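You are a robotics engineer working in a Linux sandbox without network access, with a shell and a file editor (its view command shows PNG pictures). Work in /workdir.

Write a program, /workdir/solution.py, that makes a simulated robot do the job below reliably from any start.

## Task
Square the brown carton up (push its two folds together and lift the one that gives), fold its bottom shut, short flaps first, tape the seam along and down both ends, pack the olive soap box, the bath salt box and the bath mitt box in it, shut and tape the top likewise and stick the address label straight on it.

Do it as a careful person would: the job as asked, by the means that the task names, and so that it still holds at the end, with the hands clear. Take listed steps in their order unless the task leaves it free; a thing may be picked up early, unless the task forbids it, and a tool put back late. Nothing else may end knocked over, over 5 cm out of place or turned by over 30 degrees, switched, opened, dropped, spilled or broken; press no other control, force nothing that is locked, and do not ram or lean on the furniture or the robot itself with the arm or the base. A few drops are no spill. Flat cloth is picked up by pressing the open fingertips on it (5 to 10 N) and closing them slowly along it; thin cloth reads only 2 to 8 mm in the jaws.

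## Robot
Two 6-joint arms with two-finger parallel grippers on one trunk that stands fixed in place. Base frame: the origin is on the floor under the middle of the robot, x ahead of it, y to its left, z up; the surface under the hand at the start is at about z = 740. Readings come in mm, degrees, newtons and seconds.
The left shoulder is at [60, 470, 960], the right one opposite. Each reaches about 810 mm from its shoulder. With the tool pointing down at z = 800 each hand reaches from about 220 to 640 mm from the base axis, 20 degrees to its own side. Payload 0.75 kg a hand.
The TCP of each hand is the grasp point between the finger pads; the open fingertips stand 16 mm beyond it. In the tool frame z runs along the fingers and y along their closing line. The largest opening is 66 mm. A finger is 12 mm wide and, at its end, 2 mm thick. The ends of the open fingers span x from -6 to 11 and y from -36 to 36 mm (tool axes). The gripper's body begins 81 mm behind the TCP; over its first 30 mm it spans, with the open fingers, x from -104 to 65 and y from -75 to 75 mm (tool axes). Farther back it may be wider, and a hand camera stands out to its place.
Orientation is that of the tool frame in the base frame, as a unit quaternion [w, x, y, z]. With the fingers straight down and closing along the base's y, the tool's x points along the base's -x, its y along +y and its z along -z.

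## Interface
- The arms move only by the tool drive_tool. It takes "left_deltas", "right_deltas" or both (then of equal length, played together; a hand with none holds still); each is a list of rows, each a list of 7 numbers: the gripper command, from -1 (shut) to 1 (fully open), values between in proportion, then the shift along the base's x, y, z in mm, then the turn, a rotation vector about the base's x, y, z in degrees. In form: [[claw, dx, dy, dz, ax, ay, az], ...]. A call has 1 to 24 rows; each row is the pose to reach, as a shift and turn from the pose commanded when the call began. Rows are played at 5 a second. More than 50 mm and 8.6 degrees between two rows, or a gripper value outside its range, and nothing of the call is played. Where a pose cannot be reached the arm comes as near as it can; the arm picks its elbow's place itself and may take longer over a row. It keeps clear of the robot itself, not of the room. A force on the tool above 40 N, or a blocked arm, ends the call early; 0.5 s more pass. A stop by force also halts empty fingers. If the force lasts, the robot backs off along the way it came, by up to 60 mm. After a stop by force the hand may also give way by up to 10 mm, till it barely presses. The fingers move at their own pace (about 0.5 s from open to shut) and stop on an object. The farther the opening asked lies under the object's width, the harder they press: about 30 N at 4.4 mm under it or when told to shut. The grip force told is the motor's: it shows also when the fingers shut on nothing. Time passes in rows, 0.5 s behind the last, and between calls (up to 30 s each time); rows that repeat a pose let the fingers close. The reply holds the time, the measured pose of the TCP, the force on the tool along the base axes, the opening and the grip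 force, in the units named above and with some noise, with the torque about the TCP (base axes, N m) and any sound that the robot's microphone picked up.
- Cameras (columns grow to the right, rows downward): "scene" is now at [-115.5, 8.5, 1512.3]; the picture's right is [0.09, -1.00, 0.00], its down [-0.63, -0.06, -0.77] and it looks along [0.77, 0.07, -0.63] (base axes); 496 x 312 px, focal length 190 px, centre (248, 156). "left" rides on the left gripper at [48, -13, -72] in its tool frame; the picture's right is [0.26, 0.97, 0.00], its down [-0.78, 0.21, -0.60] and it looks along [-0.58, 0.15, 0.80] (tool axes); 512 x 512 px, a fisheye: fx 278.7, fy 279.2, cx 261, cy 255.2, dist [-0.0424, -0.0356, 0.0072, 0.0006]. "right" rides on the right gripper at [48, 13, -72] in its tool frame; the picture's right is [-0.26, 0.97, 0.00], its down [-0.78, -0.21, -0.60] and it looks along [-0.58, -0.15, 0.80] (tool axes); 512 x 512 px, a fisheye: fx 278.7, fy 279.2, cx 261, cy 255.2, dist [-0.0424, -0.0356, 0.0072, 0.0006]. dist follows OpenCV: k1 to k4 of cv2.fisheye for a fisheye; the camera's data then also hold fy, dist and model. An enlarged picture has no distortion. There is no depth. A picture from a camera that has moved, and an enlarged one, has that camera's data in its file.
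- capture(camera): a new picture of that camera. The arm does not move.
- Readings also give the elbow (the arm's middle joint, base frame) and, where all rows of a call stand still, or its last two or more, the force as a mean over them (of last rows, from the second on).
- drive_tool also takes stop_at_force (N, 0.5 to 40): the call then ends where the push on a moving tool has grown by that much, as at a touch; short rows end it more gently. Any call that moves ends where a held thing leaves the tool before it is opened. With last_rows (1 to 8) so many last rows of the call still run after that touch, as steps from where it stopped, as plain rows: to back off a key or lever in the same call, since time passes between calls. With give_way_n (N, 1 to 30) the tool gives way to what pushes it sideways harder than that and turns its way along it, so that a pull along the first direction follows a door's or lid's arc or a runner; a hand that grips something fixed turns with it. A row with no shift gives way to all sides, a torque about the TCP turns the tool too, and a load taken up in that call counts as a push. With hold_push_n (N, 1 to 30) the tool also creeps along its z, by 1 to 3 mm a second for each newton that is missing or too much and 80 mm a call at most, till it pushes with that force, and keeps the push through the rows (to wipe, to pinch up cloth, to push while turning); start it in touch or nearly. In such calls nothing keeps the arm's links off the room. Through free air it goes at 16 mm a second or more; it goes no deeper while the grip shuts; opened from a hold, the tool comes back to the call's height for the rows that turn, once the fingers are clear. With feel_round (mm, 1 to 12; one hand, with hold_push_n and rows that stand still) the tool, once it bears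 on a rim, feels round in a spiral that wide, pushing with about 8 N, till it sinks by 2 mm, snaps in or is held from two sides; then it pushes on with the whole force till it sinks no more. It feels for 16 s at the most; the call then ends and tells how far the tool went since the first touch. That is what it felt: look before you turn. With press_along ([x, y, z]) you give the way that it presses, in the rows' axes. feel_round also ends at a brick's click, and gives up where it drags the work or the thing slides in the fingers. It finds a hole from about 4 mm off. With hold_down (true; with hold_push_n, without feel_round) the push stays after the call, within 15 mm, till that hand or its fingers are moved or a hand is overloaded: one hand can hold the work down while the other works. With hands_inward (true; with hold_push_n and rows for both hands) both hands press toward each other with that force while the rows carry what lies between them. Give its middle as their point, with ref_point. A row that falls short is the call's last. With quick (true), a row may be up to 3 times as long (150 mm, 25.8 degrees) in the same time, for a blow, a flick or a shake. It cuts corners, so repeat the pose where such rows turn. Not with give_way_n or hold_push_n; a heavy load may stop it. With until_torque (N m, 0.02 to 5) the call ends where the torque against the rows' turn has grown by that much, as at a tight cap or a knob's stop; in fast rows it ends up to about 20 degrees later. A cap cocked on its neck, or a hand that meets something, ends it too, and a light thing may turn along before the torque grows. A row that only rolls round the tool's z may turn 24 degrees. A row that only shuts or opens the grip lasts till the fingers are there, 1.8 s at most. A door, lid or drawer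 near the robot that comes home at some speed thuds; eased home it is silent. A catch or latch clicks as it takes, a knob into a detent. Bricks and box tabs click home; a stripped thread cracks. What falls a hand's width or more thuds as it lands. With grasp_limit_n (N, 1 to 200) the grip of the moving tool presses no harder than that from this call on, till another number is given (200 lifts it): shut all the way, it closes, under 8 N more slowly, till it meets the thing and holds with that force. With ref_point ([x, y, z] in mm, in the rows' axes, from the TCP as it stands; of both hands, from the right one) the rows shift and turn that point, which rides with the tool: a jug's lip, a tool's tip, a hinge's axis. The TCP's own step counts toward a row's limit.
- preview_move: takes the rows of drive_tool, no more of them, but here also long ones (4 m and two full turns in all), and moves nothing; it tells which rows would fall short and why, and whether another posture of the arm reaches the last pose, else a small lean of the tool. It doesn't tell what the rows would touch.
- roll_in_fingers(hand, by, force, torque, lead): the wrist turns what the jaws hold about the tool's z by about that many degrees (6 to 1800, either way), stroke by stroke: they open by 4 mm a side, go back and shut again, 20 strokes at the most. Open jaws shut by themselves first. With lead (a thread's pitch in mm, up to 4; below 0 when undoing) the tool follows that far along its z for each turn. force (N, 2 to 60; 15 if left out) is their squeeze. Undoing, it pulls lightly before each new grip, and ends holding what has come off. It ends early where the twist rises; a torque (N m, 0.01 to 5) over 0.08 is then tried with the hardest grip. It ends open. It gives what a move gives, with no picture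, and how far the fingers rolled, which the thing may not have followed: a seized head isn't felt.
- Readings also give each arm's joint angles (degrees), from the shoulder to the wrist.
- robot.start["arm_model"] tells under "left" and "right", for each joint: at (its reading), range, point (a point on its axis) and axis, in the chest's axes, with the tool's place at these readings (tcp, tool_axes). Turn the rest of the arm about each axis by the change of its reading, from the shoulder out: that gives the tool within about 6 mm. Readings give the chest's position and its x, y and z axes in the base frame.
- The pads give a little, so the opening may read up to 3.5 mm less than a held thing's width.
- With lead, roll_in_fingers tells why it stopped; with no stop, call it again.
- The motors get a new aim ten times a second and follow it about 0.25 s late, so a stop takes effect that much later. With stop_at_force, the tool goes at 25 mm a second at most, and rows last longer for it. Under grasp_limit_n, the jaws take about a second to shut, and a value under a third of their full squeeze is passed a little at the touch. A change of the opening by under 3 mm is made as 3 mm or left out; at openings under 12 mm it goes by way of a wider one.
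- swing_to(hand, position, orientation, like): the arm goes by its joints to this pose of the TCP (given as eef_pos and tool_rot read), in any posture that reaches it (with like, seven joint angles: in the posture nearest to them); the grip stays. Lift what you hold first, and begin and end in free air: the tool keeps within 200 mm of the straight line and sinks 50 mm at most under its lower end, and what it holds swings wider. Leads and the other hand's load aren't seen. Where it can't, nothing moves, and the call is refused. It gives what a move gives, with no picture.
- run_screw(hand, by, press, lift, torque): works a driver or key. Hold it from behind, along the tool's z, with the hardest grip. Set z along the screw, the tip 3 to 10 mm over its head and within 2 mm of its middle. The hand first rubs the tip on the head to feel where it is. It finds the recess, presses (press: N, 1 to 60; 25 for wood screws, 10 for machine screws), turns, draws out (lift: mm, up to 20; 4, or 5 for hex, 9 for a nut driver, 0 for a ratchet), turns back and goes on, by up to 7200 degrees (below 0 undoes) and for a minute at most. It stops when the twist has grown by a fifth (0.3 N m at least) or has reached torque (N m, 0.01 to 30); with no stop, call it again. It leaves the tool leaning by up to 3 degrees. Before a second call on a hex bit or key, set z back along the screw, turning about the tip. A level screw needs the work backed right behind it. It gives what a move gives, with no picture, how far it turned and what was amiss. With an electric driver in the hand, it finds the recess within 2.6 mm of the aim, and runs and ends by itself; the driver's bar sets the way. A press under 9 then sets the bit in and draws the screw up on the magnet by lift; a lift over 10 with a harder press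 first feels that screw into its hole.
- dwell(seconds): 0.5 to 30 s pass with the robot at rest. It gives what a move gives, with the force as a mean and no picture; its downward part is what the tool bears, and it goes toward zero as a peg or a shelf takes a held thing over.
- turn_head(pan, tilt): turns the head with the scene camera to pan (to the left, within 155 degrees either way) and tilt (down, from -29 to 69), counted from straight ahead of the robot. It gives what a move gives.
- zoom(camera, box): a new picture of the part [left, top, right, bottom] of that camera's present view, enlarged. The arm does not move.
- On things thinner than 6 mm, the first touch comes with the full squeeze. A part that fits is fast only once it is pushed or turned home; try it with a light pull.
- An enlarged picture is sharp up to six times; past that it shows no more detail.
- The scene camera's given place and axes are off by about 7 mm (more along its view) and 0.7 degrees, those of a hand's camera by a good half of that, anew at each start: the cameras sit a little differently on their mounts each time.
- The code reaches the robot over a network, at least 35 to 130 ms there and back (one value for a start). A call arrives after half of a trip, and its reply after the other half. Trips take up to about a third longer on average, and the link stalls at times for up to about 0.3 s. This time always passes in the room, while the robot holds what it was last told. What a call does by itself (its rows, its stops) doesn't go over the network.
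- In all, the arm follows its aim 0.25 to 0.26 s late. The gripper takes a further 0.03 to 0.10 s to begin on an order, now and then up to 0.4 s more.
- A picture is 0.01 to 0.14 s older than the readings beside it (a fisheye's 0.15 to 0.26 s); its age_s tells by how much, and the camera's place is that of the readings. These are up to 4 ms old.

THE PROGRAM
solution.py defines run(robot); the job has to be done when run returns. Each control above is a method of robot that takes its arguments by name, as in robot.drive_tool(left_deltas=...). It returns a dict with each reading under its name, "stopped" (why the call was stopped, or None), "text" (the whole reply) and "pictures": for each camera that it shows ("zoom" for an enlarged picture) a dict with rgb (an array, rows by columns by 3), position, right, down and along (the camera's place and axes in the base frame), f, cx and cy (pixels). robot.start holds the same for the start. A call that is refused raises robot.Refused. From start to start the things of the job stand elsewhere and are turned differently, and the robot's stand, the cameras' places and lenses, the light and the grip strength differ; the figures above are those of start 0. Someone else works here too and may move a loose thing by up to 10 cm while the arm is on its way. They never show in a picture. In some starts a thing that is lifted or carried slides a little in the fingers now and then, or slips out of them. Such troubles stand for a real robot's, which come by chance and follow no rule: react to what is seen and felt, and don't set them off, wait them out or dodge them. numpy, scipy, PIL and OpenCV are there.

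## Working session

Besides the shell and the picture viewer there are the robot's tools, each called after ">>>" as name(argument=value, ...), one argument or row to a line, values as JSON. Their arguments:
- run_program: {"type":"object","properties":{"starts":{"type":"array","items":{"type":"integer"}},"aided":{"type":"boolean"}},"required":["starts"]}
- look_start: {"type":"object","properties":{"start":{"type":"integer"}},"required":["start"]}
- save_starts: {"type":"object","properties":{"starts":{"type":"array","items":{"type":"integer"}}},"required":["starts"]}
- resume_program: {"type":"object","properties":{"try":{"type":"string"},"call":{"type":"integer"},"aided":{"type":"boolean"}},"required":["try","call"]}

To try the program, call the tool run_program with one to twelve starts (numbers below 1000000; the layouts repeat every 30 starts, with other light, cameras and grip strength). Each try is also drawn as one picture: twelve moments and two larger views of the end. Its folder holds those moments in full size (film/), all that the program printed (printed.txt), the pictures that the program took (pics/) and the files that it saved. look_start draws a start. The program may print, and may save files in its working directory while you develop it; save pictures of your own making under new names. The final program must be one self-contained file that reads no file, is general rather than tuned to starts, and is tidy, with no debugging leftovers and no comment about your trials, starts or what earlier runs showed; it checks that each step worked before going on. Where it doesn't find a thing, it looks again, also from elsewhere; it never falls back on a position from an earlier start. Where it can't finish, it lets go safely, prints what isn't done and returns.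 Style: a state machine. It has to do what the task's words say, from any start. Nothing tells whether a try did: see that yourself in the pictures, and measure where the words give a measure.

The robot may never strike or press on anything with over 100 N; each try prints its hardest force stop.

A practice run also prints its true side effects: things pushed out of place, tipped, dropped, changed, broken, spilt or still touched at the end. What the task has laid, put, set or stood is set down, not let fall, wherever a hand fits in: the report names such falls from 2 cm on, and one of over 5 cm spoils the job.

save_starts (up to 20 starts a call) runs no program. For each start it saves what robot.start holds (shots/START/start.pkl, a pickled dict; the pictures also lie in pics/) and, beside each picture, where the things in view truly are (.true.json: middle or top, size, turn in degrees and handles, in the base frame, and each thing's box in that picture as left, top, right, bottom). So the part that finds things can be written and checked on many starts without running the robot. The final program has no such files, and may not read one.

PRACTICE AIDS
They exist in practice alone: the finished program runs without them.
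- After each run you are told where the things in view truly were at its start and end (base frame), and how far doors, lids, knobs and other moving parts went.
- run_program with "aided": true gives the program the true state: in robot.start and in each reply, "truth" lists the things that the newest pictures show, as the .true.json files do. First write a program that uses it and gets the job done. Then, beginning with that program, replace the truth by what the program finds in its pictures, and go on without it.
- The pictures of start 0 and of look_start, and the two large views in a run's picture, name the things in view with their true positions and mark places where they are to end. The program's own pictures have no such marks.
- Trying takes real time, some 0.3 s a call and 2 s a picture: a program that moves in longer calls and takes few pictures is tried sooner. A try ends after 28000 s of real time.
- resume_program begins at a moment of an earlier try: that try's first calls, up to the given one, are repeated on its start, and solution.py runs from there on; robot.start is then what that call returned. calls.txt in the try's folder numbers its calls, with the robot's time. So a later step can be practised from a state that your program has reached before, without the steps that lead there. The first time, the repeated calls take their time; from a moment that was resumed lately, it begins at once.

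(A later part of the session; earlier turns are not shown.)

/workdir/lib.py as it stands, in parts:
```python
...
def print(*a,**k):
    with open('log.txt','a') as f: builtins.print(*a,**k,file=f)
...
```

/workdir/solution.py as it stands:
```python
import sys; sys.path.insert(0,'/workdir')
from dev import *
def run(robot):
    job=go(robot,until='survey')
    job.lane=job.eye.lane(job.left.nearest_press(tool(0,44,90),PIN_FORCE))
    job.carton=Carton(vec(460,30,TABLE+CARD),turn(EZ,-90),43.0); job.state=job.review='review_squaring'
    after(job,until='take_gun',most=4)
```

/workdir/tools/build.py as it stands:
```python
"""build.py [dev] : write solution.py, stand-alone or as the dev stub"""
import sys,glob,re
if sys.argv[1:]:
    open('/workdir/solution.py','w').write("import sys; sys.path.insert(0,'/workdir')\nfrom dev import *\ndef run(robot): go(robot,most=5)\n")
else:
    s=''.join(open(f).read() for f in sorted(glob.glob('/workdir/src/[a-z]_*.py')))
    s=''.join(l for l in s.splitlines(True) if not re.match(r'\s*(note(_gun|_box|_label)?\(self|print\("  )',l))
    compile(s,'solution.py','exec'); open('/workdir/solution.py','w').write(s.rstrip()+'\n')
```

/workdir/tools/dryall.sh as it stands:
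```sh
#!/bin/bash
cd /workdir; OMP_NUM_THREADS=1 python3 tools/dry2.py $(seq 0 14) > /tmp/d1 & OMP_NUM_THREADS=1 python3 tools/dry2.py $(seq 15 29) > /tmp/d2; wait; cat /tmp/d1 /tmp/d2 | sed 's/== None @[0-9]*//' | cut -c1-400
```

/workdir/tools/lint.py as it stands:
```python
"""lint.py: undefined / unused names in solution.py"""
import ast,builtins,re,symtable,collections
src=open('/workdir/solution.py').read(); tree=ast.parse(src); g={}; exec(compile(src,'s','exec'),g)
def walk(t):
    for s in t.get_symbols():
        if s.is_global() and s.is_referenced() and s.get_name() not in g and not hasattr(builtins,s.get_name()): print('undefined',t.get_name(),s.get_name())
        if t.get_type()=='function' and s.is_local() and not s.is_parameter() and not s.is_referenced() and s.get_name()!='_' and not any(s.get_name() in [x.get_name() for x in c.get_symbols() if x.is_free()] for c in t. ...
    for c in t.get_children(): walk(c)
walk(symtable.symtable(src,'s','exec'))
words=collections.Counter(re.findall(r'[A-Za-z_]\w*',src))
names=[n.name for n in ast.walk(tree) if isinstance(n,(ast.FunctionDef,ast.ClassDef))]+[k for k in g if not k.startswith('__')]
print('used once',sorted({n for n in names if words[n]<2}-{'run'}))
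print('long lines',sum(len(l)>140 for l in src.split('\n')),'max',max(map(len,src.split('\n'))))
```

```bash
cd /workdir && python3 tools/build.py && python3 tools/lint.py; wc -l solution.py; cp solution.py v/solution_113.py; rm -rf v/src_113; cp -r src v/src_113; diff v/solution_109.py solution.py | head -330
```

```text
undefined top x
undefined top y
undefined top side
undefined top z
undefined top dx
undefined top dy
undefined top dz
undefined top angle
undefined top back
unused local deltas pos
unused local deltas rot
unused local eased arm
unused local rows_along i
unused local corners across
unused local outline steps
unused local turning_places spot
unused local fingertips near
unused local fit_carton rounds
unused local parts placed
unused local calibrate reach
unused local calibrate good
unused local residuals width
unused local held_gun body_score
unused local covered axes
unused local lying_guesses lying
unused local review_turn spot
unused local review_turn direction
unused local slide_flat spot
unused local slide_flat drop
unused local slide_flat pull
unused local genexpr tilt
unused local bend_flap u
unused local genexpr spot
unused local genexpr tilt
unused local genexpr roll
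unused local genexpr aside
unused local genexpr tilt
unused local short_fold inward
unused local hand_over before
unused local genexpr shift
unused local genexpr sideways
unused local genexpr delay
unused local roller_at roller
unused local setting spot
unused local take_label laying
unused local genexpr route
unused local genexpr rot
used once ['__post_init__']
long lines 0 max 140
2546 solution.py
616a617,622
>     @property
>     def stances(self):
>         """Its measures upright, on its broad side and on its end."""
>         length, thickness, height = self.size
>         return self.size, (length, height, thickness), (height, thickness, length)
> 
627a634
>     size: tuple
634c641
<         return self.top + signs * self.kind.size @ turn(EZ, self.yaw).T
---
>         return self.top + signs * self.size @ turn(EZ, self.yaw).T
759c766
<         gaps = [np.abs((points - box.top) @ turn(EZ, box.yaw)) - vec(*box.kind.size[:2], 0) / 2 for box in self.boxes]
---
>         gaps = [np.abs((points - box.top) @ turn(EZ, box.yaw)) - vec(*box.size[:2], 0) / 2 for box in self.boxes]
1016,1017c1023,1025
< def fit_box(picture, kind, spot, foot=TABLE + BOARD[2]):
<     colours = picture.colours
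---
> def fit_stance(picture, kind, size, spot):
>     """A box that has fallen may lie on the board or beside it."""
>     colours, foot = picture.colours, TABLE + BOARD[2] / (1 if size == kind.size else 2)
1021c1029
<         return Box(kind, vec(x[0], x[1], foot + kind.size[2]), x[2])
---
>         return Box(kind, size, vec(x[0], x[1], foot + size[2]), x[2])
1028,1029c1036,1044
<     _, x = max((climb(score, x + (0, 0, change), (2, 2, 3), 3) for change in range(-24, 25, 8)), key=lambda fit: fit[0])
<     return box(x), picture.share(colours[kind.colour], [box(x).corners])
---
>     best, x = max((climb(score, x + (0, 0, change), (2, 2, 3), 3) for change in range(-24, 25, 8)), key=lambda fit: fit[0])
>     return box(x), best
> 
> 
> def fit_box(picture, kind, sizes, spot):
>     """The box with the first of these measures, or with others where they fit plainly better."""
>     fits = [fit_stance(picture, kind, size, spot) for size in sizes]
>     box, _ = max(fits, key=lambda fit: fit[1] * (1.06 if fit is fits[0] else 1))
>     return box, picture.share(picture.colours[kind.colour], [box.corners])
1280c1295
<     def box(self, kind):
---
>     def box(self, kind, sizes):
1282c1297
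<                          lambda picture, spot: fit_box(picture, kind, spot), 0.3)
---
>                          lambda picture, spot: fit_box(picture, kind, sizes, spot), 0.3)
1298c1313
<         return Lane(self.front, xs[board][0] if board.any() else xs[-1], pin, self.gun(), [self.box(kind) for kind in BOXES])
---
>         return Lane(self.front, xs[board][0] if board.any() else xs[-1], pin, self.gun(), [self.box(kind, [kind.size]) for kind in BOXES])
1314,1315c1329,1330
<               "give_up": 1}
< SPRING_BACK, OVER_SQUARE, LEAST_SQUARE, LEAST_FOLD = 54.0, 138.0, 80.0, 35.0
---
>               "take_box": 9, "tip_box": 6, "give_up": 1}
> SPRING_BACK, OVER_SQUARE, LEAST_SQUARE, LEAST_FOLD, LEAST_RAISE = 54.0, 138.0, 80.0, 35.0, 25.0
1323c1338,1339
< GRIP_DEPTH, BOX_SQUEEZE, BOX_WEIGHT = 13.0, 12.0, 1.5
---
> GRIP_DEPTH, EDGE_GRIP, BOX_SQUEEZE, BOX_WEIGHT = 13.0, 16.0, 12.0, 1.5
> TIPPING_Z, TIPPING_GRASPS = TABLE + 160, list(itertools.product((45, 35, 55, 25, 65, 15), (0, 180)))
1369c1385
<         self.carton = self.lane = self.gun = self.held = self.way_back = self.label_grasp = self.label_sign = None
---
>         self.carton = self.lane = self.gun = self.held = self.way_back = self.box = self.label_grasp = self.label_sign = None
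1457c1473,1477
<         return "place_carton" if not self.carton.lying else "stand_up" if self.carton.shear > LEAST_SQUARE else "make_room"
---
>         if not self.carton.lying:
>             return "place_carton"
>         if self.carton.flaps[BACK_BOTTOM] > -LEAST_RAISE:
>             return "raise_flap_again"
>         return "stand_up" if self.carton.shear > LEAST_SQUARE else "make_room"
1592c1612
<         """Hold the flat carton down and bend its upper bottom flap up: by its edge, or from below if it is ajar."""
---
>         """Hold the carton down flat and bend its upper bottom flap up: by its edge, or from below if it is ajar."""
1594,1598c1614,1619
<         _, v, _ = carton.axes.T
<         hold, = choose(right, ([tip_at(spot, tool(bearing(spot - right.shoulder) + 25, tilt), grip=SHUT)]
<                                for spot in (carton.point(along, 5, 20) for along in (80, 110, 140))
<                                for tilt in (35, 42, 48, 54)))
<         self.arrive(right, hold)
---
>         u, v, _ = carton.axes.T
>         rises = [WIDTH * ((cos(angle) - 1) * u + sin(angle) * EZ) for angle in (*np.arange(carton.shear, 10, -10), 0)]
>         flattening = choose(right, ([tip_at(spot + rise, tool(bearing(spot - right.shoulder) + 25, tilt), grip=SHUT) for rise in rises]
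>                                     for spot in (carton.point(along, 5, 20) for along in (80, 110, 140))
>                                     for tilt in (35, 42, 48, 54)))
>         self.arrive(right, flattening[0])
1600c1621,1623
<         self.touch_down(right, hold.pos + TIP * hold.rot[:, 2] - 11.5 * EZ, hold.rot)
---
>         for hold in flattening[1:]:
>             rig.go(right, hold, step=7)
>         self.touch_down(right, right.aim.pos + TIP * right.aim.rot[:, 2] - 11.5 * EZ, right.aim.rot)
1626c1649
<         rig.move({right: Aim(right.aim.pos + 90 * EZ), left: Aim(left.aim.pos + 60 * EZ)})
---
>         rig.move({right: Aim(right.aim.pos + rises[0] + 90 * EZ), left: Aim(left.aim.pos + (rises[0][2] + 60) * EZ)})
1639a1663,1667
>     def raise_flap_again(self):
>         """The flap has been pushed down while the carton was opened."""
>         self.bend_flap(96, 5, ajar=self.carton.flaps[BACK_BOTTOM] < -15)
>         return "review_squaring"
> 
2269a2298,2358
>     def grip_box(self):
>         self.rig.grip(self.left, SHUT, grasp_limit_n=BOX_SQUEEZE)
>         if not -5 < self.left.width - self.box.size[1] < 4:
>             self.rig.grip(self.left, OPEN)
>             raise Trouble(f"the {self.box.kind.name} is not between the fingers")
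> 
>     def plan_tipping(self):
>         """A way to pinch the fallen box at an upper edge and set it on its first place with that edge's other face up."""
>         box, home = self.box, self.lane.boxes[BOXES.index(self.box.kind)]
>         length, width, height = box.size
>         others = replace(self.lane, boxes=[other for other in self.lane.boxes if other.kind in self.boxes_left[1:]])
>         sweep = 8 * (width > 50)
> 
>         def taking(direction, pitch, roll):
>             """Where the jaws barely span the box, one finger goes ahead and sweeps up to it."""
>             spot, rot = box.top - (length / 2 - EDGE_GRIP) * heading(direction) - EDGE_GRIP * EZ, tool(direction, pitch, roll)
>             banked = rot @ turn(EX, 1.8 * sweep)
>             entering = [tip_at(spot + rot @ vec(0, aside * sweep, -back), held, grip=OPEN)
>                         for aside, back, held in ((1, 60, banked), (1, 21, banked), (-1, 21, banked), (-1, 11, rot), (-0.7, 0, rot))]
>             return [replace(entering[0], pos=entering[0].pos + 50 * EZ), *entering,
>                     *(tip_at(np.append(spot[:2], z), rot, BOX_WEIGHT * EZ, SHUT) for z in (spot[2] + 20, TIPPING_Z))]
> 
>         def setting(direction, pitch, roll):
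>             spot = home.top - (height / 2 - EDGE_GRIP) * heading(direction)
>             return [tip_at(np.append(spot[:2], z), tool(direction, pitch, roll), BOX_WEIGHT * EZ)
>                     for z in (TIPPING_Z, TABLE + BOARD[2] + length - EDGE_GRIP + 8)]
> 
>         def is_free(aim):
>             lowest = np.min((aim.pos + HAND_CORNERS @ aim.rot.T)[:, 2])
>             return min(lowest - TABLE - BOARD[2], others.room([aim]), self.carton.gap(Aim(aim.pos - FLAP * EZ, aim.rot))) > 8
> 
>         asides = (0, 20, -20, 40, -40, 60, -60, 80, -80)[:5 if others.boxes and height > 80 else None]
>         for aside, (pitch, roll), start, end in itertools.product(asides, TIPPING_GRASPS, (0, 180), (0, 180)):
>             route = taking(box.yaw + start, pitch, roll) + setting(home.yaw + end + aside, 90 - pitch, roll + 180)
>             for sign in (1, -1) * all(map(is_free, route)):
>                 if self.left.least_bend(route, sign) > 44:
>                     return route, sign
>         raise Trouble(f"the fallen {box.kind.name} is out of reach")
> 
>     def tip_box(self):
>         """A fallen box is tipped a quarter turn: from its broad side onto its end, and from there upright."""
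>         rig, left = self.rig, self.left
>         (above, before, *entering, grasp, free, lifted, turned, low), sign = self.plan_tipping()
>         rig.swing(left, above, sign)
>         rig.go(left, before)
>         rig.settle(left, tolerance=2)
>         rig.go(left, *entering, grasp, step=6, swivel=3)
>         self.grip_box()
>         self.held, self.way_back = ("box", [left]), [free, grasp]
>         rig.go(left, free, lifted, step=14)
>         self.way_back.insert(0, lifted)
>         rig.go(left, turned, low, step=14)
>         rig.lower([left], 24)
>         rig.relax(left)
>         rig.grip(left, OPEN, grasp_limit_n=200)
>         self.held = None
>         rig.shift(left, 30 * EZ, step=6)
>         rig.shift(left, 50 * EZ)
>         self.park(left)
>         return "take_box"
> 
2273,2274c2362,2365
<         box = self.eye.box(self.boxes_left[0])
<         length, thickness, _ = box.kind.size
---
>         kind = self.boxes_left[0]
>         self.box = box = self.eye.box(kind, kind.stances if self.attempt > 1 else [kind.size])
>         if box.size != kind.size:
>             return "tip_box"
2277c2368
<         spot = box.top - GRIP_DEPTH * EZ + (length - 55) / 3 * along
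---
>         spot = box.top - GRIP_DEPTH * EZ + (box.size[0] - 55) / 3 * along
2282,2283c2373,2374
<         if norm(self.eye.box(box.kind).top - box.top) > 9:
<             raise Trouble(f"the {box.kind.name} is not where it was")
---
>         if norm(self.eye.box(kind, [box.size]).top - box.top) > 9:
>             raise Trouble(f"the {kind.name} is not where it was")
2286,2289c2377
<         rig.grip(left, SHUT, grasp_limit_n=BOX_SQUEEZE)
<         if not thickness - 5 < left.width < thickness + 4:
<             rig.grip(left, OPEN)
<             raise Trouble(f"the {box.kind.name} is not between the fingers")
---
>         self.grip_box()
```

```bash
cd /workdir && time tools/dryall.sh
```

```text
0 
1   hand_over r>long7;
2 
3 
4 
5   slide_flat C>leaf-21;  slide_flat C>leaf-21;  raise_flap C>leaf-21;  raise_flap C>leaf-21;  open_carton C>leaf-21;  make_room C>leaf-25;  make_room C>leaf-25;  square C>leaf-25;  turn_over Sl>leaf3;  tape_first_end G>leaf2;
6   take_gun gap1;  take_gun gap1;
7 
8   take_gun G>feed1;  return_gun G>feed1;  take_gun G>feed1;  return_gun G>feed1;
9 
10 
11   open_carton r>gun5;
12 
13 
14 
15 
16 
17   hand_over r>long7;
18 
19 
20 
21   raise_flap r>table6;  fold_short_flaps r>long6;  fold_near_flap Srh>C(20@14)0;  tape_last_end r53;
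22 
23 
24   raise_flap r>table6;  fold_short_flaps r>long5;  fold_near_flap Srh>C(19@13)0;  tape_last_end r55;  fold_short_flaps r>long3;
25 
26   hand_over r>long5;
27   raise_flap r>table6;  fold_short_flaps r>long5;  fold_near_flap Srh>C(19@13)0;  fold_short_flaps r>long3;
28 
29 
real	2m26.375s
user	4m35.273s
sys	0m1.591s
```

```bash
cd /workdir && python3 - <<'E'
import random,glob
used={int(p.split('_start')[1]) for p in glob.glob('runs/*_start*')}
random.seed(113)
lay=list(range(30)); lay.remove(1); lay.remove(5); random.shuffle(lay); lay=[1,5]+lay
out=[]
for l in lay:
    while True:
        s=random.randrange(1000,33000)*30+l
        if s not in used: break
    out.append(s)
print(out)
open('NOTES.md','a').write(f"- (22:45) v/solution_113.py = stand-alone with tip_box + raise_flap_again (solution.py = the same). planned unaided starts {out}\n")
E
```

```text
[748351, 867905, 67638, 541572, 376406, 200527, 981542, 637054, 777988, 246038, 626084, 293211, 665570, 515566, 702671, 484883, 191556, 301743, 429774, 687195, 303009, 700333, 218689, 220037, 707609, 45760, 64975, 467787, 205912, 63600]
```

>>> run_program(
  starts=[748351,867905,67638,541572,376406,200527,981542,637054,777988,246038],
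)

```text
start 748351: the program ran to its end; ended at 1042 s after 587 calls; force stops 1, the hardest at 40 N; side effects: none; picture: runs/113_start748351/film.png
truly, at the start (base frame, mm): brown carton middle [513.0, 124.0, 742.0], turned -95.0 degrees; olive soap box middle [603.0, 348.0, 776.0], turned 19.0 degrees; brown carton inside top [472.0, 128.0, 813.0], turned -95.0 degrees; bath salt box middle [616.0, 435.0, 781.0], turned 19.0 degrees; bath mitt box middle [558.0, 497.0, 779.0], turned 19.0 degrees; address label middle [478.0, -431.0, 815.0], turned -99.0 degrees; brown carton back bottom flap middle [417.0, -7.0, 751.0], turned to 0.0 degrees (shut 90.0, open 0.0); gift board middle [597.0, 428.0, 744.0], turned 19.0 degrees; brown carton front bottom flap middle [430.0, 132.0, 742.0], turned to 0.0 degrees (shut 90.0, open 0.0); brown carton back wall middle [500.0, -15.0, 751.0], turned to 178.0 degrees (shut 90.0, open 0.0); brown carton left bottom flap middle [437.0, 161.0, 748.0], turned to 0.0 degrees (shut 90.0, open 0.0); brown carton left wall middle [516.0, 154.0, 748.0], turned to 2.0 degrees (shut 90.0, open 0.0); brown carton back top flap middle [584.0, -23.0, 751.0], turned to 0.0 degrees (shut 90.0, open 0.0); brown carton left top flap middle [596.0, 147.0, 748.0], turned to 0.0 degrees (shut 90.0, open 0.0); brown carton front top flap middle [597.0, 116.0, 742.0], turned to 0.0 degrees (shut 90.0, open 0.0)
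truly, at the end (base frame, mm): brown carton middle [352.0, -54.0, 790.0], turned 151.0 degrees; olive soap box middle [384.0, -2.0, 771.0], turned -118.0 degrees; brown carton inside top [387.0, 8.0, 748.0], turned 151.0 degrees; bath salt box middle [443.0, -39.0, 780.0], turned -119.0 degrees; bath mitt box middle [341.0, 27.0, 778.0], turned -118.0 degrees; address label middle [363.0, -19.0, 840.0], turned -121.0 degrees
truly, parts that move: brown carton back bottom flap turns from 90 (shut) to 0 (open) degrees: 0 at the start, -95.4 to 90.4 on the way, 90 at the end; brown carton front bottom flap turns from 90 (shut) to 0 (open) degrees: 0 at the start, -1.5 to 90.7 on the way, 90 at the end; brown carton back wall turns from 90 (shut) to 0 (open) degrees: 178 at the start, 45 to 178 on the way, 90.2 at the end; brown carton left bottom flap turns from 90 (shut) to 0 (open) degrees: 0 at the start, 0 to 123.6 on the way, 89.7 at the end; brown carton left wall turns from 90 (shut) to 0 (open) degrees: 2 at the start, 2 to 135 on the way, 89.8 at the end; brown carton back top flap turns from 90 (shut) to 0 (open) degrees: 0 at the start, -1.7 to 90.4 on the way, 90.3 at the end; brown carton left top flap turns from 90 (shut) to 0 (open) degrees: 0 at the start, 0 to 108 on the way, 89.9 at the end; brown carton front top flap turns from 90 (shut) to 0 (open) degrees: 0 at the start, -1.1 to 90.8 on the way, 90.3 at the end

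start 867905: the program ran to its end; ended at 1087 s after 652 calls; force stops 0; side effects: none; picture: runs/113_start867905/film.png
truly, at the start (base frame, mm): brown carton middle [410.0, 78.0, 742.0], turned -97.0 degrees; olive soap box middle [418.0, 435.0, 776.0], turned 142.0 degrees; brown carton inside top [368.0, 83.0, 813.0], turned -97.0 degrees; bath salt box middle [339.0, 397.0, 781.0], turned 142.0 degrees; bath mitt box middle [319.0, 314.0, 779.0], turned 142.0 degrees; address label middle [405.0, -412.0, 815.0], turned -83.0 degrees; brown carton back bottom flap middle [310.0, -51.0, 751.0], turned to 0.0 degrees (shut 90.0, open 0.0); brown carton back wall middle [394.0, -61.0, 751.0], turned to 178.0 degrees (shut 90.0, open 0.0); brown carton front bottom flap middle [327.0, 88.0, 742.0], turned to 0.0 degrees (shut 90.0, open 0.0); brown carton back top flap middle [477.0, -71.0, 751.0], turned to 0.0 degrees (shut 90.0, open 0.0); brown carton left bottom flap middle [334.0, 117.0, 748.0], turned to 0.0 degrees (shut 90.0, open 0.0); brown carton left wall middle [413.0, 108.0, 748.0], turned to 2.0 degrees (shut 90.0, open 0.0); gift board middle [355.0, 385.0, 744.0], turned 142.0 degrees; brown carton front top flap middle [493.0, 68.0, 742.0], turned to 0.0 degrees (shut 90.0, open 0.0); brown carton left top flap middle [493.0, 98.0, 748.0], turned to 0.0 degrees (shut 90.0, open 0.0); red tape gun middle [424.0, -241.0, 769.0], turned 3.0 degrees
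truly, at the end (base frame, mm): brown carton middle [328.0, -41.0, 790.0], turned 152.0 degrees; olive soap box middle [355.0, 12.0, 771.0], turned 63.0 degrees; brown carton inside top [362.0, 22.0, 748.0], turned 152.0 degrees; bath salt box middle [406.0, -28.0, 780.0], turned 65.0 degrees; bath mitt box middle [314.0, 42.0, 778.0], turned 61.0 degrees; address label middle [360.0, -19.0, 840.0], turned -118.0 degrees
truly, parts that move: brown carton back bottom flap turns from 90 (shut) to 0 (open) degrees: 0 at the start, -99.8 to 90.4 on the way, 90 at the end; brown carton back wall turns from 90 (shut) to 0 (open) degrees: 178 at the start, 45 to 178 on the way, 90.6 at the end; brown carton front bottom flap turns from 90 (shut) to 0 (open) degrees: 0 at the start, -1.4 to 90.6 on the way, 90 at the end; brown carton back top flap turns from 90 (shut) to 0 (open) degrees: 0 at the start, -1.5 to 90.4 on the way, 90.3 at the end; brown carton left bottom flap turns from 90 (shut) to 0 (open) degrees: 0 at the start, 0 to 122.3 on the way, 89.7 at the end; brown carton left wall turns from 90 (shut) to 0 (open) degrees: 2 at the start, 2 to 135 on the way, 89.4 at the end; brown carton front top flap turns from 90 (shut) to 0 (open) degrees: 0 at the start, -1.8 to 90.7 on the way, 90.1 at the end; brown carton left top flap turns from 90 (shut) to 0 (open) degrees: 0 at the start, -2.6 to 107.4 on the way, 89.9 at the end
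take box: a move was stopped (stopped in row 3 (left hand): the held thing left the tool; the commanded pose is now the measured one)

start 67638: the program ran to its end; ended at 967 s after 555 calls; force stops 0; side effects: none; picture: runs/113_start67638/film.png
truly, at the start (base frame, mm): olive soap box middle [532.0, 284.0, 776.0], turned 5.0 degrees; brown carton inside top [408.0, 107.0, 813.0], turned -83.0 degrees; bath salt box middle [566.0, 365.0, 781.0], turned 5.0 degrees; bath mitt box middle [525.0, 440.0, 779.0], turned 5.0 degrees; address label middle [424.0, -397.0, 815.0], turned -62.0 degrees; brown carton back bottom flap middle [385.0, -37.0, 751.0], turned to 0.0 degrees (shut 90.0, open 0.0); brown carton back wall middle [468.0, -27.0, 751.0], turned to 178.0 degrees (shut 90.0, open 0.0); brown carton front bottom flap middle [367.0, 102.0, 742.0], turned to 0.0 degrees (shut 90.0, open 0.0); brown carton left bottom flap middle [367.0, 132.0, 748.0], turned to 0.0 degrees (shut 90.0, open 0.0); red tape gun middle [464.0, -197.0, 769.0], turned -2.0 degrees; brown carton back top flap middle [551.0, -16.0, 751.0], turned to 0.0 degrees (shut 90.0, open 0.0); brown carton left wall middle [446.0, 142.0, 748.0], turned to 2.0 degrees (shut 90.0, open 0.0); brown carton left top flap middle [526.0, 152.0, 748.0], turned to 0.0 degrees (shut 90.0, open 0.0); label feeder middle [458.0, -379.0, 777.0], turned -62.0 degrees; gift board middle [546.0, 363.0, 744.0], turned 5.0 degrees
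truly, at the end (base frame, mm): brown carton middle [319.0, -43.0, 790.0], turned 152.0 degrees; olive soap box middle [344.0, 11.0, 771.0], turned -118.0 degrees; brown carton inside top [353.0, 21.0, 748.0], turned 152.0 degrees; bath salt box middle [393.0, -22.0, 780.0], turned -117.0 degrees; bath mitt box middle [301.0, 37.0, 778.0], turned -117.0 degrees; address label middle [351.0, -18.0, 840.0], turned -118.0 degrees
truly, parts that move: brown carton back bottom flap turns from 90 (shut) to 0 (open) degrees: 0 at the start, -83.7 to 90.4 on the way, 90 at the end; brown carton back wall turns from 90 (shut) to 0 (open) degrees: 178 at the start, 45 to 178 on the way, 91.2 at the end; brown carton front bottom flap turns from 90 (shut) to 0 (open) degrees: 0 at the start, -1.5 to 90.6 on the way, 90 at the end; brown carton left bottom flap turns from 90 (shut) to 0 (open) degrees: 0 at the start, 0 to 122.5 on the way, 89.7 at the end; brown carton back top flap turns from 90 (shut) to 0 (open) degrees: 0 at the start, -0.6 to 90.3 on the way, 90.3 at the end; brown carton left wall turns from 90 (shut) to 0 (open) degrees: 2 at the start, 2 to 135 on the way, 88.8 at the end; brown carton left top flap turns from 90 (shut) to 0 (open) degrees: 0 at the start, -0.6 to 106.5 on the way, 90 at the end; brown carton right bottom flap turns from 90 (shut) to 0 (open) degrees: -0 at the start, -0.1 to 110.5 on the way, 89.8 at the end

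start 541572: the program ran to its end; ended at 991 s after 555 calls; force stops 0; side effects: none; picture: runs/113_start541572/film.png
truly, at the start (base frame, mm): olive soap box middle [571.0, 327.0, 776.0], turned 115.0 degrees; brown carton inside top [343.0, 24.0, 813.0], turned -84.0 degrees; bath salt box middle [483.0, 330.0, 781.0], turned 115.0 degrees; bath mitt box middle [427.0, 266.0, 779.0], turned 115.0 degrees; address label middle [406.0, -483.0, 815.0], turned -67.0 degrees; brown carton back bottom flap middle [317.0, -120.0, 751.0], turned to 0.0 degrees (shut 90.0, open 0.0); brown carton left bottom flap middle [302.0, 49.0, 748.0], turned to 0.0 degrees (shut 90.0, open 0.0); brown carton front bottom flap middle [302.0, 19.0, 742.0], turned to 0.0 degrees (shut 90.0, open 0.0); brown carton left wall middle [381.0, 58.0, 748.0], turned to 2.0 degrees (shut 90.0, open 0.0); brown carton back wall middle [400.0, -111.0, 751.0], turned to 178.0 degrees (shut 90.0, open 0.0); brown carton left top flap middle [461.0, 67.0, 748.0], turned to 0.0 degrees (shut 90.0, open 0.0); brown carton front top flap middle [468.0, 38.0, 742.0], turned to 0.0 degrees (shut 90.0, open 0.0); brown carton back top flap middle [484.0, -101.0, 751.0], turned to 0.0 degrees (shut 90.0, open 0.0); gift board middle [492.0, 312.0, 744.0], turned 115.0 degrees; red tape gun middle [446.0, -283.0, 769.0], turned -7.0 degrees
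truly, at the end (base frame, mm): brown carton middle [328.0, -39.0, 790.0], turned 152.0 degrees; olive soap box middle [354.0, 12.0, 771.0], turned 63.0 degrees; brown carton inside top [361.0, 24.0, 748.0], turned 152.0 degrees; bath salt box middle [407.0, -23.0, 780.0], turned 63.0 degrees; bath mitt box middle [314.0, 42.0, 778.0], turned 63.0 degrees; address label middle [366.0, -15.0, 840.0], turned -118.0 degrees; label feeder middle [441.0, -468.0, 777.0], turned -67.0 degrees
truly, parts that move: brown carton back bottom flap turns from 90 (shut) to 0 (open) degrees: 0 at the start, -90.8 to 90.4 on the way, 90 at the end; brown carton left bottom flap turns from 90 (shut) to 0 (open) degrees: 0 at the start, 0 to 124 on the way, 89.7 at the end; brown carton front bottom flap turns from 90 (shut) to 0 (open) degrees: 0 at the start, -0.1 to 90.5 on the way, 90 at the end; brown carton left wall turns from 90 (shut) to 0 (open) degrees: 2 at the start, 2 to 135 on the way, 88.9 at the end; brown carton back wall turns from 90 (shut) to 0 (open) degrees: 178 at the start, 45 to 178 on the way, 91.1 at the end; brown carton left top flap turns from 90 (shut) to 0 (open) degrees: 0 at the start, -1.6 to 107.6 on the way, 90 at the end; brown carton front top flap turns from 90 (shut) to 0 (open) degrees: 0 at the start, -1.5 to 90.7 on the way, 90.3 at the end; brown carton back top flap turns from 90 (shut) to 0 (open) degrees: 0 at the start, -1.5 to 90.3 on the way, 90.3 at the end

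start 376406: the program ran to its end; ended at 984 s after 563 calls; force stops 0; side effects: none; picture: runs/113_start376406/film.png
truly, at the start (base frame, mm): brown carton middle [483.0, 113.0, 742.0], turned -81.0 degrees; olive soap box middle [635.0, 429.0, 776.0], turned 139.0 degrees; brown carton inside top [441.0, 107.0, 813.0], turned -81.0 degrees; bath salt box middle [554.0, 397.0, 781.0], turned 139.0 degrees; bath mitt box middle [528.0, 315.0, 779.0], turned 139.0 degrees; address label middle [474.0, -440.0, 815.0], turned -84.0 degrees; gift board middle [569.0, 384.0, 744.0], turned 139.0 degrees; brown carton back bottom flap middle [421.0, -38.0, 751.0], turned to 0.0 degrees (shut 90.0, open 0.0); brown carton left wall middle [478.0, 143.0, 748.0], turned to 2.0 degrees (shut 90.0, open 0.0); brown carton left bottom flap middle [399.0, 131.0, 748.0], turned to 0.0 degrees (shut 90.0, open 0.0); brown carton left top flap middle [557.0, 155.0, 748.0], turned to 0.0 degrees (shut 90.0, open 0.0); brown carton front bottom flap middle [400.0, 100.0, 742.0], turned to 0.0 degrees (shut 90.0, open 0.0); brown carton back wall middle [504.0, -25.0, 751.0], turned to 178.0 degrees (shut 90.0, open 0.0); red tape gun middle [527.0, -228.0, 769.0], turned 0.0 degrees; brown carton back top flap middle [587.0, -12.0, 751.0], turned to 0.0 degrees (shut 90.0, open 0.0)
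truly, at the end (base frame, mm): brown carton middle [352.0, -49.0, 790.0], turned 151.0 degrees; olive soap box middle [385.0, 1.0, 771.0], turned 59.0 degrees; brown carton inside top [387.0, 14.0, 748.0], turned 151.0 degrees; bath salt box middle [431.0, -37.0, 780.0], turned 61.0 degrees; bath mitt box middle [340.0, 31.0, 778.0], turned 62.0 degrees; address label middle [367.0, -12.0, 840.0], turned -118.0 degrees
truly, parts that move: brown carton back bottom flap turns from 90 (shut) to 0 (open) degrees: 0 at the start, -84.3 to 90.4 on the way, 90 at the end; brown carton left wall turns from 90 (shut) to 0 (open) degrees: 2 at the start, 2 to 135 on the way, 89.3 at the end; brown carton left bottom flap turns from 90 (shut) to 0 (open) degrees: 0 at the start, 0 to 125 on the way, 89.7 at the end; brown carton left top flap turns from 90 (shut) to 0 (open) degrees: 0 at the start, 0 to 108.2 on the way, 90 at the end; brown carton front bottom flap turns from 90 (shut) to 0 (open) degrees: 0 at the start, -1.5 to 90.5 on the way, 90 at the end; brown carton back wall turns from 90 (shut) to 0 (open) degrees: 178 at the start, 45 to 178 on the way, 90.7 at the end; brown carton back top flap turns from 90 (shut) to 0 (open) degrees: 0 at the start, -2.5 to 90.4 on the way, 90.3 at the end; brown carton right bottom flap turns from 90 (shut) to 0 (open) degrees: -0 at the start, -2.1 to 111.2 on the way, 89.8 at the end

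start 200527: the program ran to its end; ended at 1018 s after 561 calls; force stops 1, the hardest at 40 N; side effects: none; picture: runs/113_start200527/film.png
truly, at the start (base frame, mm): brown carton middle [480.0, 144.0, 742.0], turned -90.0 degrees; olive soap box middle [377.0, 542.0, 776.0], turned -126.0 degrees; brown carton inside top [438.0, 144.0, 813.0], turned -90.0 degrees; bath salt box middle [416.0, 464.0, 781.0], turned -126.0 degrees; bath mitt box middle [499.0, 446.0, 779.0], turned -126.0 degrees; address label middle [435.0, -373.0, 815.0], turned -91.0 degrees; brown carton back bottom flap middle [395.0, 5.0, 751.0], turned to 0.0 degrees (shut 90.0, open 0.0); brown carton back wall middle [479.0, 4.0, 751.0], turned to 178.0 degrees (shut 90.0, open 0.0); brown carton front bottom flap middle [396.0, 145.0, 742.0], turned to 0.0 degrees (shut 90.0, open 0.0); brown carton left bottom flap middle [400.0, 175.0, 748.0], turned to 0.0 degrees (shut 90.0, open 0.0); brown carton back top flap middle [563.0, 4.0, 751.0], turned to 0.0 degrees (shut 90.0, open 0.0); brown carton left wall middle [480.0, 174.0, 748.0], turned to 2.0 degrees (shut 90.0, open 0.0); red tape gun middle [497.0, -172.0, 769.0], turned -4.0 degrees; gift board middle [428.0, 480.0, 744.0], turned -126.0 degrees; brown carton front top flap middle [564.0, 144.0, 742.0], turned to 0.0 degrees (shut 90.0, open 0.0); brown carton left top flap middle [560.0, 174.0, 748.0], turned to 0.0 degrees (shut 90.0, open 0.0)
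truly, at the end (base frame, mm): brown carton middle [331.0, -37.0, 790.0], turned 152.0 degrees; olive soap box middle [352.0, 15.0, 771.0], turned 63.0 degrees; brown carton inside top [364.0, 26.0, 748.0], turned 152.0 degrees; bath salt box middle [410.0, -22.0, 780.0], turned 64.0 degrees; bath mitt box middle [315.0, 45.0, 778.0], turned 64.0 degrees; address label middle [357.0, -14.0, 840.0], turned -118.0 degrees; gift board middle [428.0, 480.0, 744.0], turned -126.0 degrees
truly, parts that move: brown carton back bottom flap turns from 90 (shut) to 0 (open) degrees: 0 at the start, -71.8 to 90.4 on the way, 90 at the end; brown carton back wall turns from 90 (shut) to 0 (open) degrees: 178 at the start, 45 to 178 on the way, 91.4 at the end; brown carton front bottom flap turns from 90 (shut) to 0 (open) degrees: 0 at the start, -1.3 to 90.6 on the way, 90 at the end; brown carton left bottom flap turns from 90 (shut) to 0 (open) degrees: 0 at the start, 0 to 123.2 on the way, 89.7 at the end; brown carton back top flap turns from 90 (shut) to 0 (open) degrees: 0 at the start, -1.5 to 90.4 on the way, 90.3 at the end; brown carton left wall turns from 90 (shut) to 0 (open) degrees: 2 at the start, 2 to 135 on the way, 88.6 at the end; brown carton front top flap turns from 90 (shut) to 0 (open) degrees: 0 at the start, -0.3 to 90.7 on the way, 90.3 at the end; brown carton left top flap turns from 90 (shut) to 0 (open) degrees: 0 at the start, -2 to 107.5 on the way, 89.9 at the end

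start 981542: the program ran to its end; ended at 993 s after 575 calls; force stops 0; side effects: none; picture: runs/113_start981542/film.png
truly, at the start (base frame, mm): olive soap box middle [475.0, 310.0, 776.0], turned 98.0 degrees; brown carton inside top [437.0, 89.0, 813.0], turned -108.0 degrees; bath salt box middle [392.0, 340.0, 781.0], turned 98.0 degrees; bath mitt box middle [320.0, 294.0, 779.0], turned 98.0 degrees; address label middle [467.0, -453.0, 815.0], turned -77.0 degrees; brown carton back bottom flap middle [355.0, -31.0, 751.0], turned to 0.0 degrees (shut 90.0, open 0.0); brown carton back wall middle [435.0, -57.0, 751.0], turned to 178.0 degrees (shut 90.0, open 0.0); brown carton back top flap middle [515.0, -82.0, 751.0], turned to 0.0 degrees (shut 90.0, open 0.0); brown carton front bottom flap middle [398.0, 102.0, 742.0], turned to 0.0 degrees (shut 90.0, open 0.0); gift board middle [395.0, 320.0, 744.0], turned 98.0 degrees; brown carton left bottom flap middle [410.0, 129.0, 748.0], turned to 0.0 degrees (shut 90.0, open 0.0); brown carton left wall middle [487.0, 105.0, 748.0], turned to 2.0 degrees (shut 90.0, open 0.0); red tape gun middle [479.0, -286.0, 769.0], turned -3.0 degrees; brown carton front top flap middle [557.0, 51.0, 742.0], turned to 0.0 degrees (shut 90.0, open 0.0); brown carton left top flap middle [563.0, 81.0, 748.0], turned to 0.0 degrees (shut 90.0, open 0.0)
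truly, at the end (base frame, mm): brown carton middle [322.0, -45.0, 790.0], turned 151.0 degrees; olive soap box middle [348.0, 8.0, 771.0], turned 62.0 degrees; brown carton inside top [356.0, 18.0, 748.0], turned 151.0 degrees; bath salt box middle [396.0, -26.0, 780.0], turned 63.0 degrees; bath mitt box middle [306.0, 38.0, 778.0], turned 62.0 degrees; address label middle [355.0, -19.0, 840.0], turned -118.0 degrees
truly, parts that move: brown carton back bottom flap turns from 90 (shut) to 0 (open) degrees: 0 at the start, -99.3 to 90.4 on the way, 90 at the end; brown carton back wall turns from 90 (shut) to 0 (open) degrees: 178 at the start, 45 to 178 on the way, 91 at the end; brown carton back top flap turns from 90 (shut) to 0 (open) degrees: 0 at the start, -1.2 to 90.4 on the way, 90.3 at the end; brown carton front bottom flap turns from 90 (shut) to 0 (open) degrees: 0 at the start, -1.3 to 90.6 on the way, 90 at the end; brown carton left bottom flap turns from 90 (shut) to 0 (open) degrees: 0 at the start, 0 to 123.4 on the way, 89.7 at the end; brown carton left wall turns from 90 (shut) to 0 (open) degrees: 2 at the start, 2 to 135 on the way, 89 at the end; brown carton front top flap turns from 90 (shut) to 0 (open) degrees: 0 at the start, -1.7 to 90.7 on the way, 90.3 at the end; brown carton left top flap turns from 90 (shut) to 0 (open) degrees: 0 at the start, -1.7 to 106.4 on the way, 89.9 at the end

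start 637054: the program ran to its end; ended at 1009 s after 585 calls; force stops 0; side effects: none; picture: runs/113_start637054/film.png
truly, at the start (base frame, mm): brown carton middle [388.0, 116.0, 742.0], turned -79.0 degrees; olive soap box middle [460.0, 409.0, 776.0], turned -14.0 degrees; brown carton inside top [347.0, 108.0, 813.0], turned -79.0 degrees; bath salt box middle [518.0, 474.0, 781.0], turned -14.0 degrees; bath mitt box middle [503.0, 559.0, 779.0], turned -14.0 degrees; address label middle [424.0, -371.0, 815.0], turned -83.0 degrees; brown carton back bottom flap middle [333.0, -37.0, 751.0], turned to 0.0 degrees (shut 90.0, open 0.0); brown carton back wall middle [416.0, -21.0, 751.0], turned to 178.0 degrees (shut 90.0, open 0.0); brown carton front bottom flap middle [306.0, 100.0, 742.0], turned to 0.0 degrees (shut 90.0, open 0.0); brown carton left bottom flap middle [304.0, 130.0, 748.0], turned to 0.0 degrees (shut 90.0, open 0.0); brown carton left wall middle [382.0, 146.0, 748.0], turned to 2.0 degrees (shut 90.0, open 0.0); brown carton back top flap middle [498.0, -4.0, 751.0], turned to 0.0 degrees (shut 90.0, open 0.0); brown carton front top flap middle [470.0, 133.0, 742.0], turned to 0.0 degrees (shut 90.0, open 0.0); brown carton left top flap middle [461.0, 161.0, 748.0], turned to 0.0 degrees (shut 90.0, open 0.0); red tape gun middle [483.0, -173.0, 769.0], turned 3.0 degrees; gift board middle [498.0, 479.0, 744.0], turned -14.0 degrees
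truly, at the end (base frame, mm): brown carton middle [332.0, -39.0, 790.0], turned 152.0 degrees; olive soap box middle [357.0, 14.0, 771.0], turned -119.0 degrees; brown carton inside top [366.0, 24.0, 748.0], turned 152.0 degrees; bath salt box middle [413.0, -28.0, 780.0], turned -119.0 degrees; bath mitt box middle [319.0, 45.0, 778.0], turned -119.0 degrees; address label middle [364.0, -16.0, 840.0], turned -120.0 degrees
truly, parts that move: brown carton back bottom flap turns from 90 (shut) to 0 (open) degrees: 0 at the start, -70.5 to 90.4 on the way, 90 at the end; brown carton back wall turns from 90 (shut) to 0 (open) degrees: 178 at the start, 45 to 178 on the way, 90.9 at the end; brown carton front bottom flap turns from 90 (shut) to 0 (open) degrees: 0 at the start, -1.5 to 90.6 on the way, 90 at the end; brown carton left bottom flap turns from 90 (shut) to 0 (open) degrees: 0 at the start, 0 to 122.3 on the way, 89.7 at the end; brown carton left wall turns from 90 (shut) to 0 (open) degrees: 2 at the start, 2 to 135 on the way, 89.1 at the end; brown carton back top flap turns from 90 (shut) to 0 (open) degrees: 0 at the start, -1.4 to 90.3 on the way, 90.3 at the end; brown carton front top flap turns from 90 (shut) to 0 (open) degrees: 0 at the start, -1.8 to 90.7 on the way, 90.3 at the end; brown carton left top flap turns from 90 (shut) to 0 (open) degrees: 0 at the start, -2.1 to 108.6 on the way, 90 at the end

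start 777988: the program ran to its end; ended at 1022 s after 581 calls; force stops 0; side effects: none; picture: runs/113_start777988/film.png
truly, at the start (base frame, mm): brown carton middle [464.0, 84.0, 742.0], turned -98.0 degrees; olive soap box middle [600.0, 378.0, 776.0], turned 95.0 degrees; brown carton inside top [422.0, 89.0, 813.0], turned -98.0 degrees; bath salt box middle [519.0, 411.0, 781.0], turned 95.0 degrees; bath mitt box middle [444.0, 370.0, 779.0], turned 95.0 degrees; address label middle [443.0, -411.0, 815.0], turned -89.0 degrees; gift board middle [520.0, 391.0, 744.0], turned 95.0 degrees; brown carton back bottom flap middle [362.0, -44.0, 751.0], turned to 0.0 degrees (shut 90.0, open 0.0); brown carton back wall middle [445.0, -55.0, 751.0], turned to 178.0 degrees (shut 90.0, open 0.0); brown carton front bottom flap middle [381.0, 95.0, 742.0], turned to 0.0 degrees (shut 90.0, open 0.0); brown carton left bottom flap middle [389.0, 124.0, 748.0], turned to 0.0 degrees (shut 90.0, open 0.0); brown carton left wall middle [468.0, 113.0, 748.0], turned to 2.0 degrees (shut 90.0, open 0.0); brown carton left top flap middle [547.0, 103.0, 748.0], turned to 0.0 degrees (shut 90.0, open 0.0); brown carton back top flap middle [528.0, -66.0, 751.0], turned to 0.0 degrees (shut 90.0, open 0.0); red tape gun middle [454.0, -231.0, 769.0], turned 7.0 degrees; brown carton front top flap middle [547.0, 72.0, 742.0], turned to 0.0 degrees (shut 90.0, open 0.0)
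truly, at the end (base frame, mm): brown carton middle [328.0, -44.0, 790.0], turned 152.0 degrees; olive soap box middle [351.0, 7.0, 771.0], turned 62.0 degrees; brown carton inside top [362.0, 19.0, 748.0], turned 152.0 degrees; bath salt box middle [401.0, -29.0, 780.0], turned 62.0 degrees; bath mitt box middle [314.0, 37.0, 778.0], turned 63.0 degrees; address label middle [358.0, -19.0, 840.0], turned -120.0 degrees
truly, parts that move: brown carton back bottom flap turns from 90 (shut) to 0 (open) degrees: 0 at the start, -87.1 to 90.4 on the way, 90 at the end; brown carton back wall turns from 90 (shut) to 0 (open) degrees: 178 at the start, 45 to 178 on the way, 91.1 at the end; brown carton front bottom flap turns from 90 (shut) to 0 (open) degrees: 0 at the start, -1.6 to 90.8 on the way, 90 at the end; brown carton left bottom flap turns from 90 (shut) to 0 (open) degrees: 0 at the start, 0 to 124.1 on the way, 89.7 at the end; brown carton left wall turns from 90 (shut) to 0 (open) degrees: 2 at the start, 2 to 135 on the way, 88.9 at the end; brown carton left top flap turns from 90 (shut) to 0 (open) degrees: 0 at the start, -2.4 to 106.6 on the way, 89.9 at the end; brown carton back top flap turns from 90 (shut) to 0 (open) degrees: 0 at the start, -1.3 to 90.4 on the way, 90.3 at the end; brown carton front top flap turns from 90 (shut) to 0 (open) degrees: 0 at the start, -1 to 90.7 on the way, 90.3 at the end

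start 246038: the program ran to its end; ended at 1003 s after 578 calls; force stops 0; side effects: none; picture: runs/113_start246038/film.png
truly, at the start (base frame, mm): olive soap box middle [567.0, 254.0, 776.0], turned 110.0 degrees; brown carton inside top [475.0, -2.0, 813.0], turned -108.0 degrees; bath salt box middle [480.0, 266.0, 781.0], turned 110.0 degrees; bath mitt box middle [419.0, 206.0, 779.0], turned 110.0 degrees; address label middle [525.0, -557.0, 815.0], turned -70.0 degrees; brown carton left bottom flap middle [448.0, 38.0, 748.0], turned to 0.0 degrees (shut 90.0, open 0.0); gift board middle [487.0, 247.0, 744.0], turned 110.0 degrees; brown carton back bottom flap middle [392.0, -122.0, 751.0], turned to 0.0 degrees (shut 90.0, open 0.0); brown carton front bottom flap middle [435.0, 11.0, 742.0], turned to 0.0 degrees (shut 90.0, open 0.0); brown carton left wall middle [524.0, 14.0, 748.0], turned to 2.0 degrees (shut 90.0, open 0.0); brown carton back wall middle [472.0, -148.0, 751.0], turned to 178.0 degrees (shut 90.0, open 0.0); brown carton back top flap middle [551.0, -174.0, 751.0], turned to 0.0 degrees (shut 90.0, open 0.0); brown carton left top flap middle [600.0, -11.0, 748.0], turned to 0.0 degrees (shut 90.0, open 0.0)
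truly, at the end (base frame, mm): brown carton middle [348.0, -65.0, 790.0], turned 150.0 degrees; olive soap box middle [378.0, -21.0, 771.0], turned 60.0 degrees; brown carton inside top [384.0, -3.0, 748.0], turned 150.0 degrees; bath salt box middle [436.0, -60.0, 780.0], turned 59.0 degrees; bath mitt box middle [340.0, 17.0, 778.0], turned 60.0 degrees; address label middle [359.0, -24.0, 840.0], turned -120.0 degrees
truly, parts that move: brown carton left bottom flap turns from 90 (shut) to 0 (open) degrees: 0 at the start, 0 to 123.5 on the way, 89.7 at the end; brown carton back bottom flap turns from 90 (shut) to 0 (open) degrees: 0 at the start, -83 to 90.4 on the way, 90 at the end; brown carton front bottom flap turns from 90 (shut) to 0 (open) degrees: 0 at the start, -1.5 to 90.8 on the way, 90 at the end; brown carton left wall turns from 90 (shut) to 0 (open) degrees: 2 at the start, 2 to 135 on the way, 91 at the end; brown carton back wall turns from 90 (shut) to 0 (open) degrees: 178 at the start, 45 to 178 on the way, 89 at the end; brown carton back top flap turns from 90 (shut) to 0 (open) degrees: 0 at the start, -1.5 to 90.4 on the way, 90.3 at the end; brown carton left top flap turns from 90 (shut) to 0 (open) degrees: 0 at the start, 0 to 108.5 on the way, 89.9 at the end; brown carton front top flap turns from 90 (shut) to 0 (open) degrees: 0 at the start, -1.6 to 90.8 on the way, 90.2 at the end
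```

```bash
cd /workdir; cat tools/ends.py; python3 tools/ends.py 113; for d in runs/113_*; do echo "== $d"; cat $d/printed.txt; grep -n -i "stopped" $d/calls.txt | cut -c1-220 | head -5; done; ls runs/113_start748351 runs/113_start748351/film
```

```text
"""ends.py RUN: printed output, last picture of each try -> v/a.png"""
import sys,glob,os; sys.path.insert(0,'/workdir/tools')
from rec import *
ims=[]
for d in sorted(glob.glob(f'/workdir/runs/{sys.argv[1]}_start*')):
    s=d.split('start')[1]; p=d+'/printed.txt'; print(s,int(s)%30,open(p).read().strip().replace('\n',' | ')[:600] if os.path.exists(p) else '(nothing printed)')
    f=max(glob.glob(d+'/pics/*_zoom.png'),key=lambda p:int(p.split('/')[-1].split('_')[0])); ims.append(tag(cv2.imread(f)[...,::-1],s))
sheet(ims,3,scale=0.9)
200527 7 
246038 8 
376406 26 
541572 12 
637054 4 
67638 18 
748351 1 
777988 28 
867905 5 take box: a move was stopped (stopped in row 3 (left hand): the held thing left the tool; the commanded pose is now the measured one)
981542 2 
== runs/113_start200527
== runs/113_start246038
== runs/113_start376406
== runs/113_start541572
== runs/113_start637054
== runs/113_start67638
== runs/113_start748351
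== runs/113_start777988
== runs/113_start867905
take box: a move was stopped (stopped in row 3 (left hand): the held thing left the tool; the commanded pose is now the measured one)
== runs/113_start981542
runs/113_start748351:
calls.txt
film
film.png
pics
printed.txt
solution.py

runs/113_start748351/film:
00_0s.png
01_32s.png
02_69s.png
03_117s.png
04_170s.png
05_238s.png
06_352s.png
07_482s.png
08_629s.png
09_782s.png
10_920s.png
11_1042s.png
```

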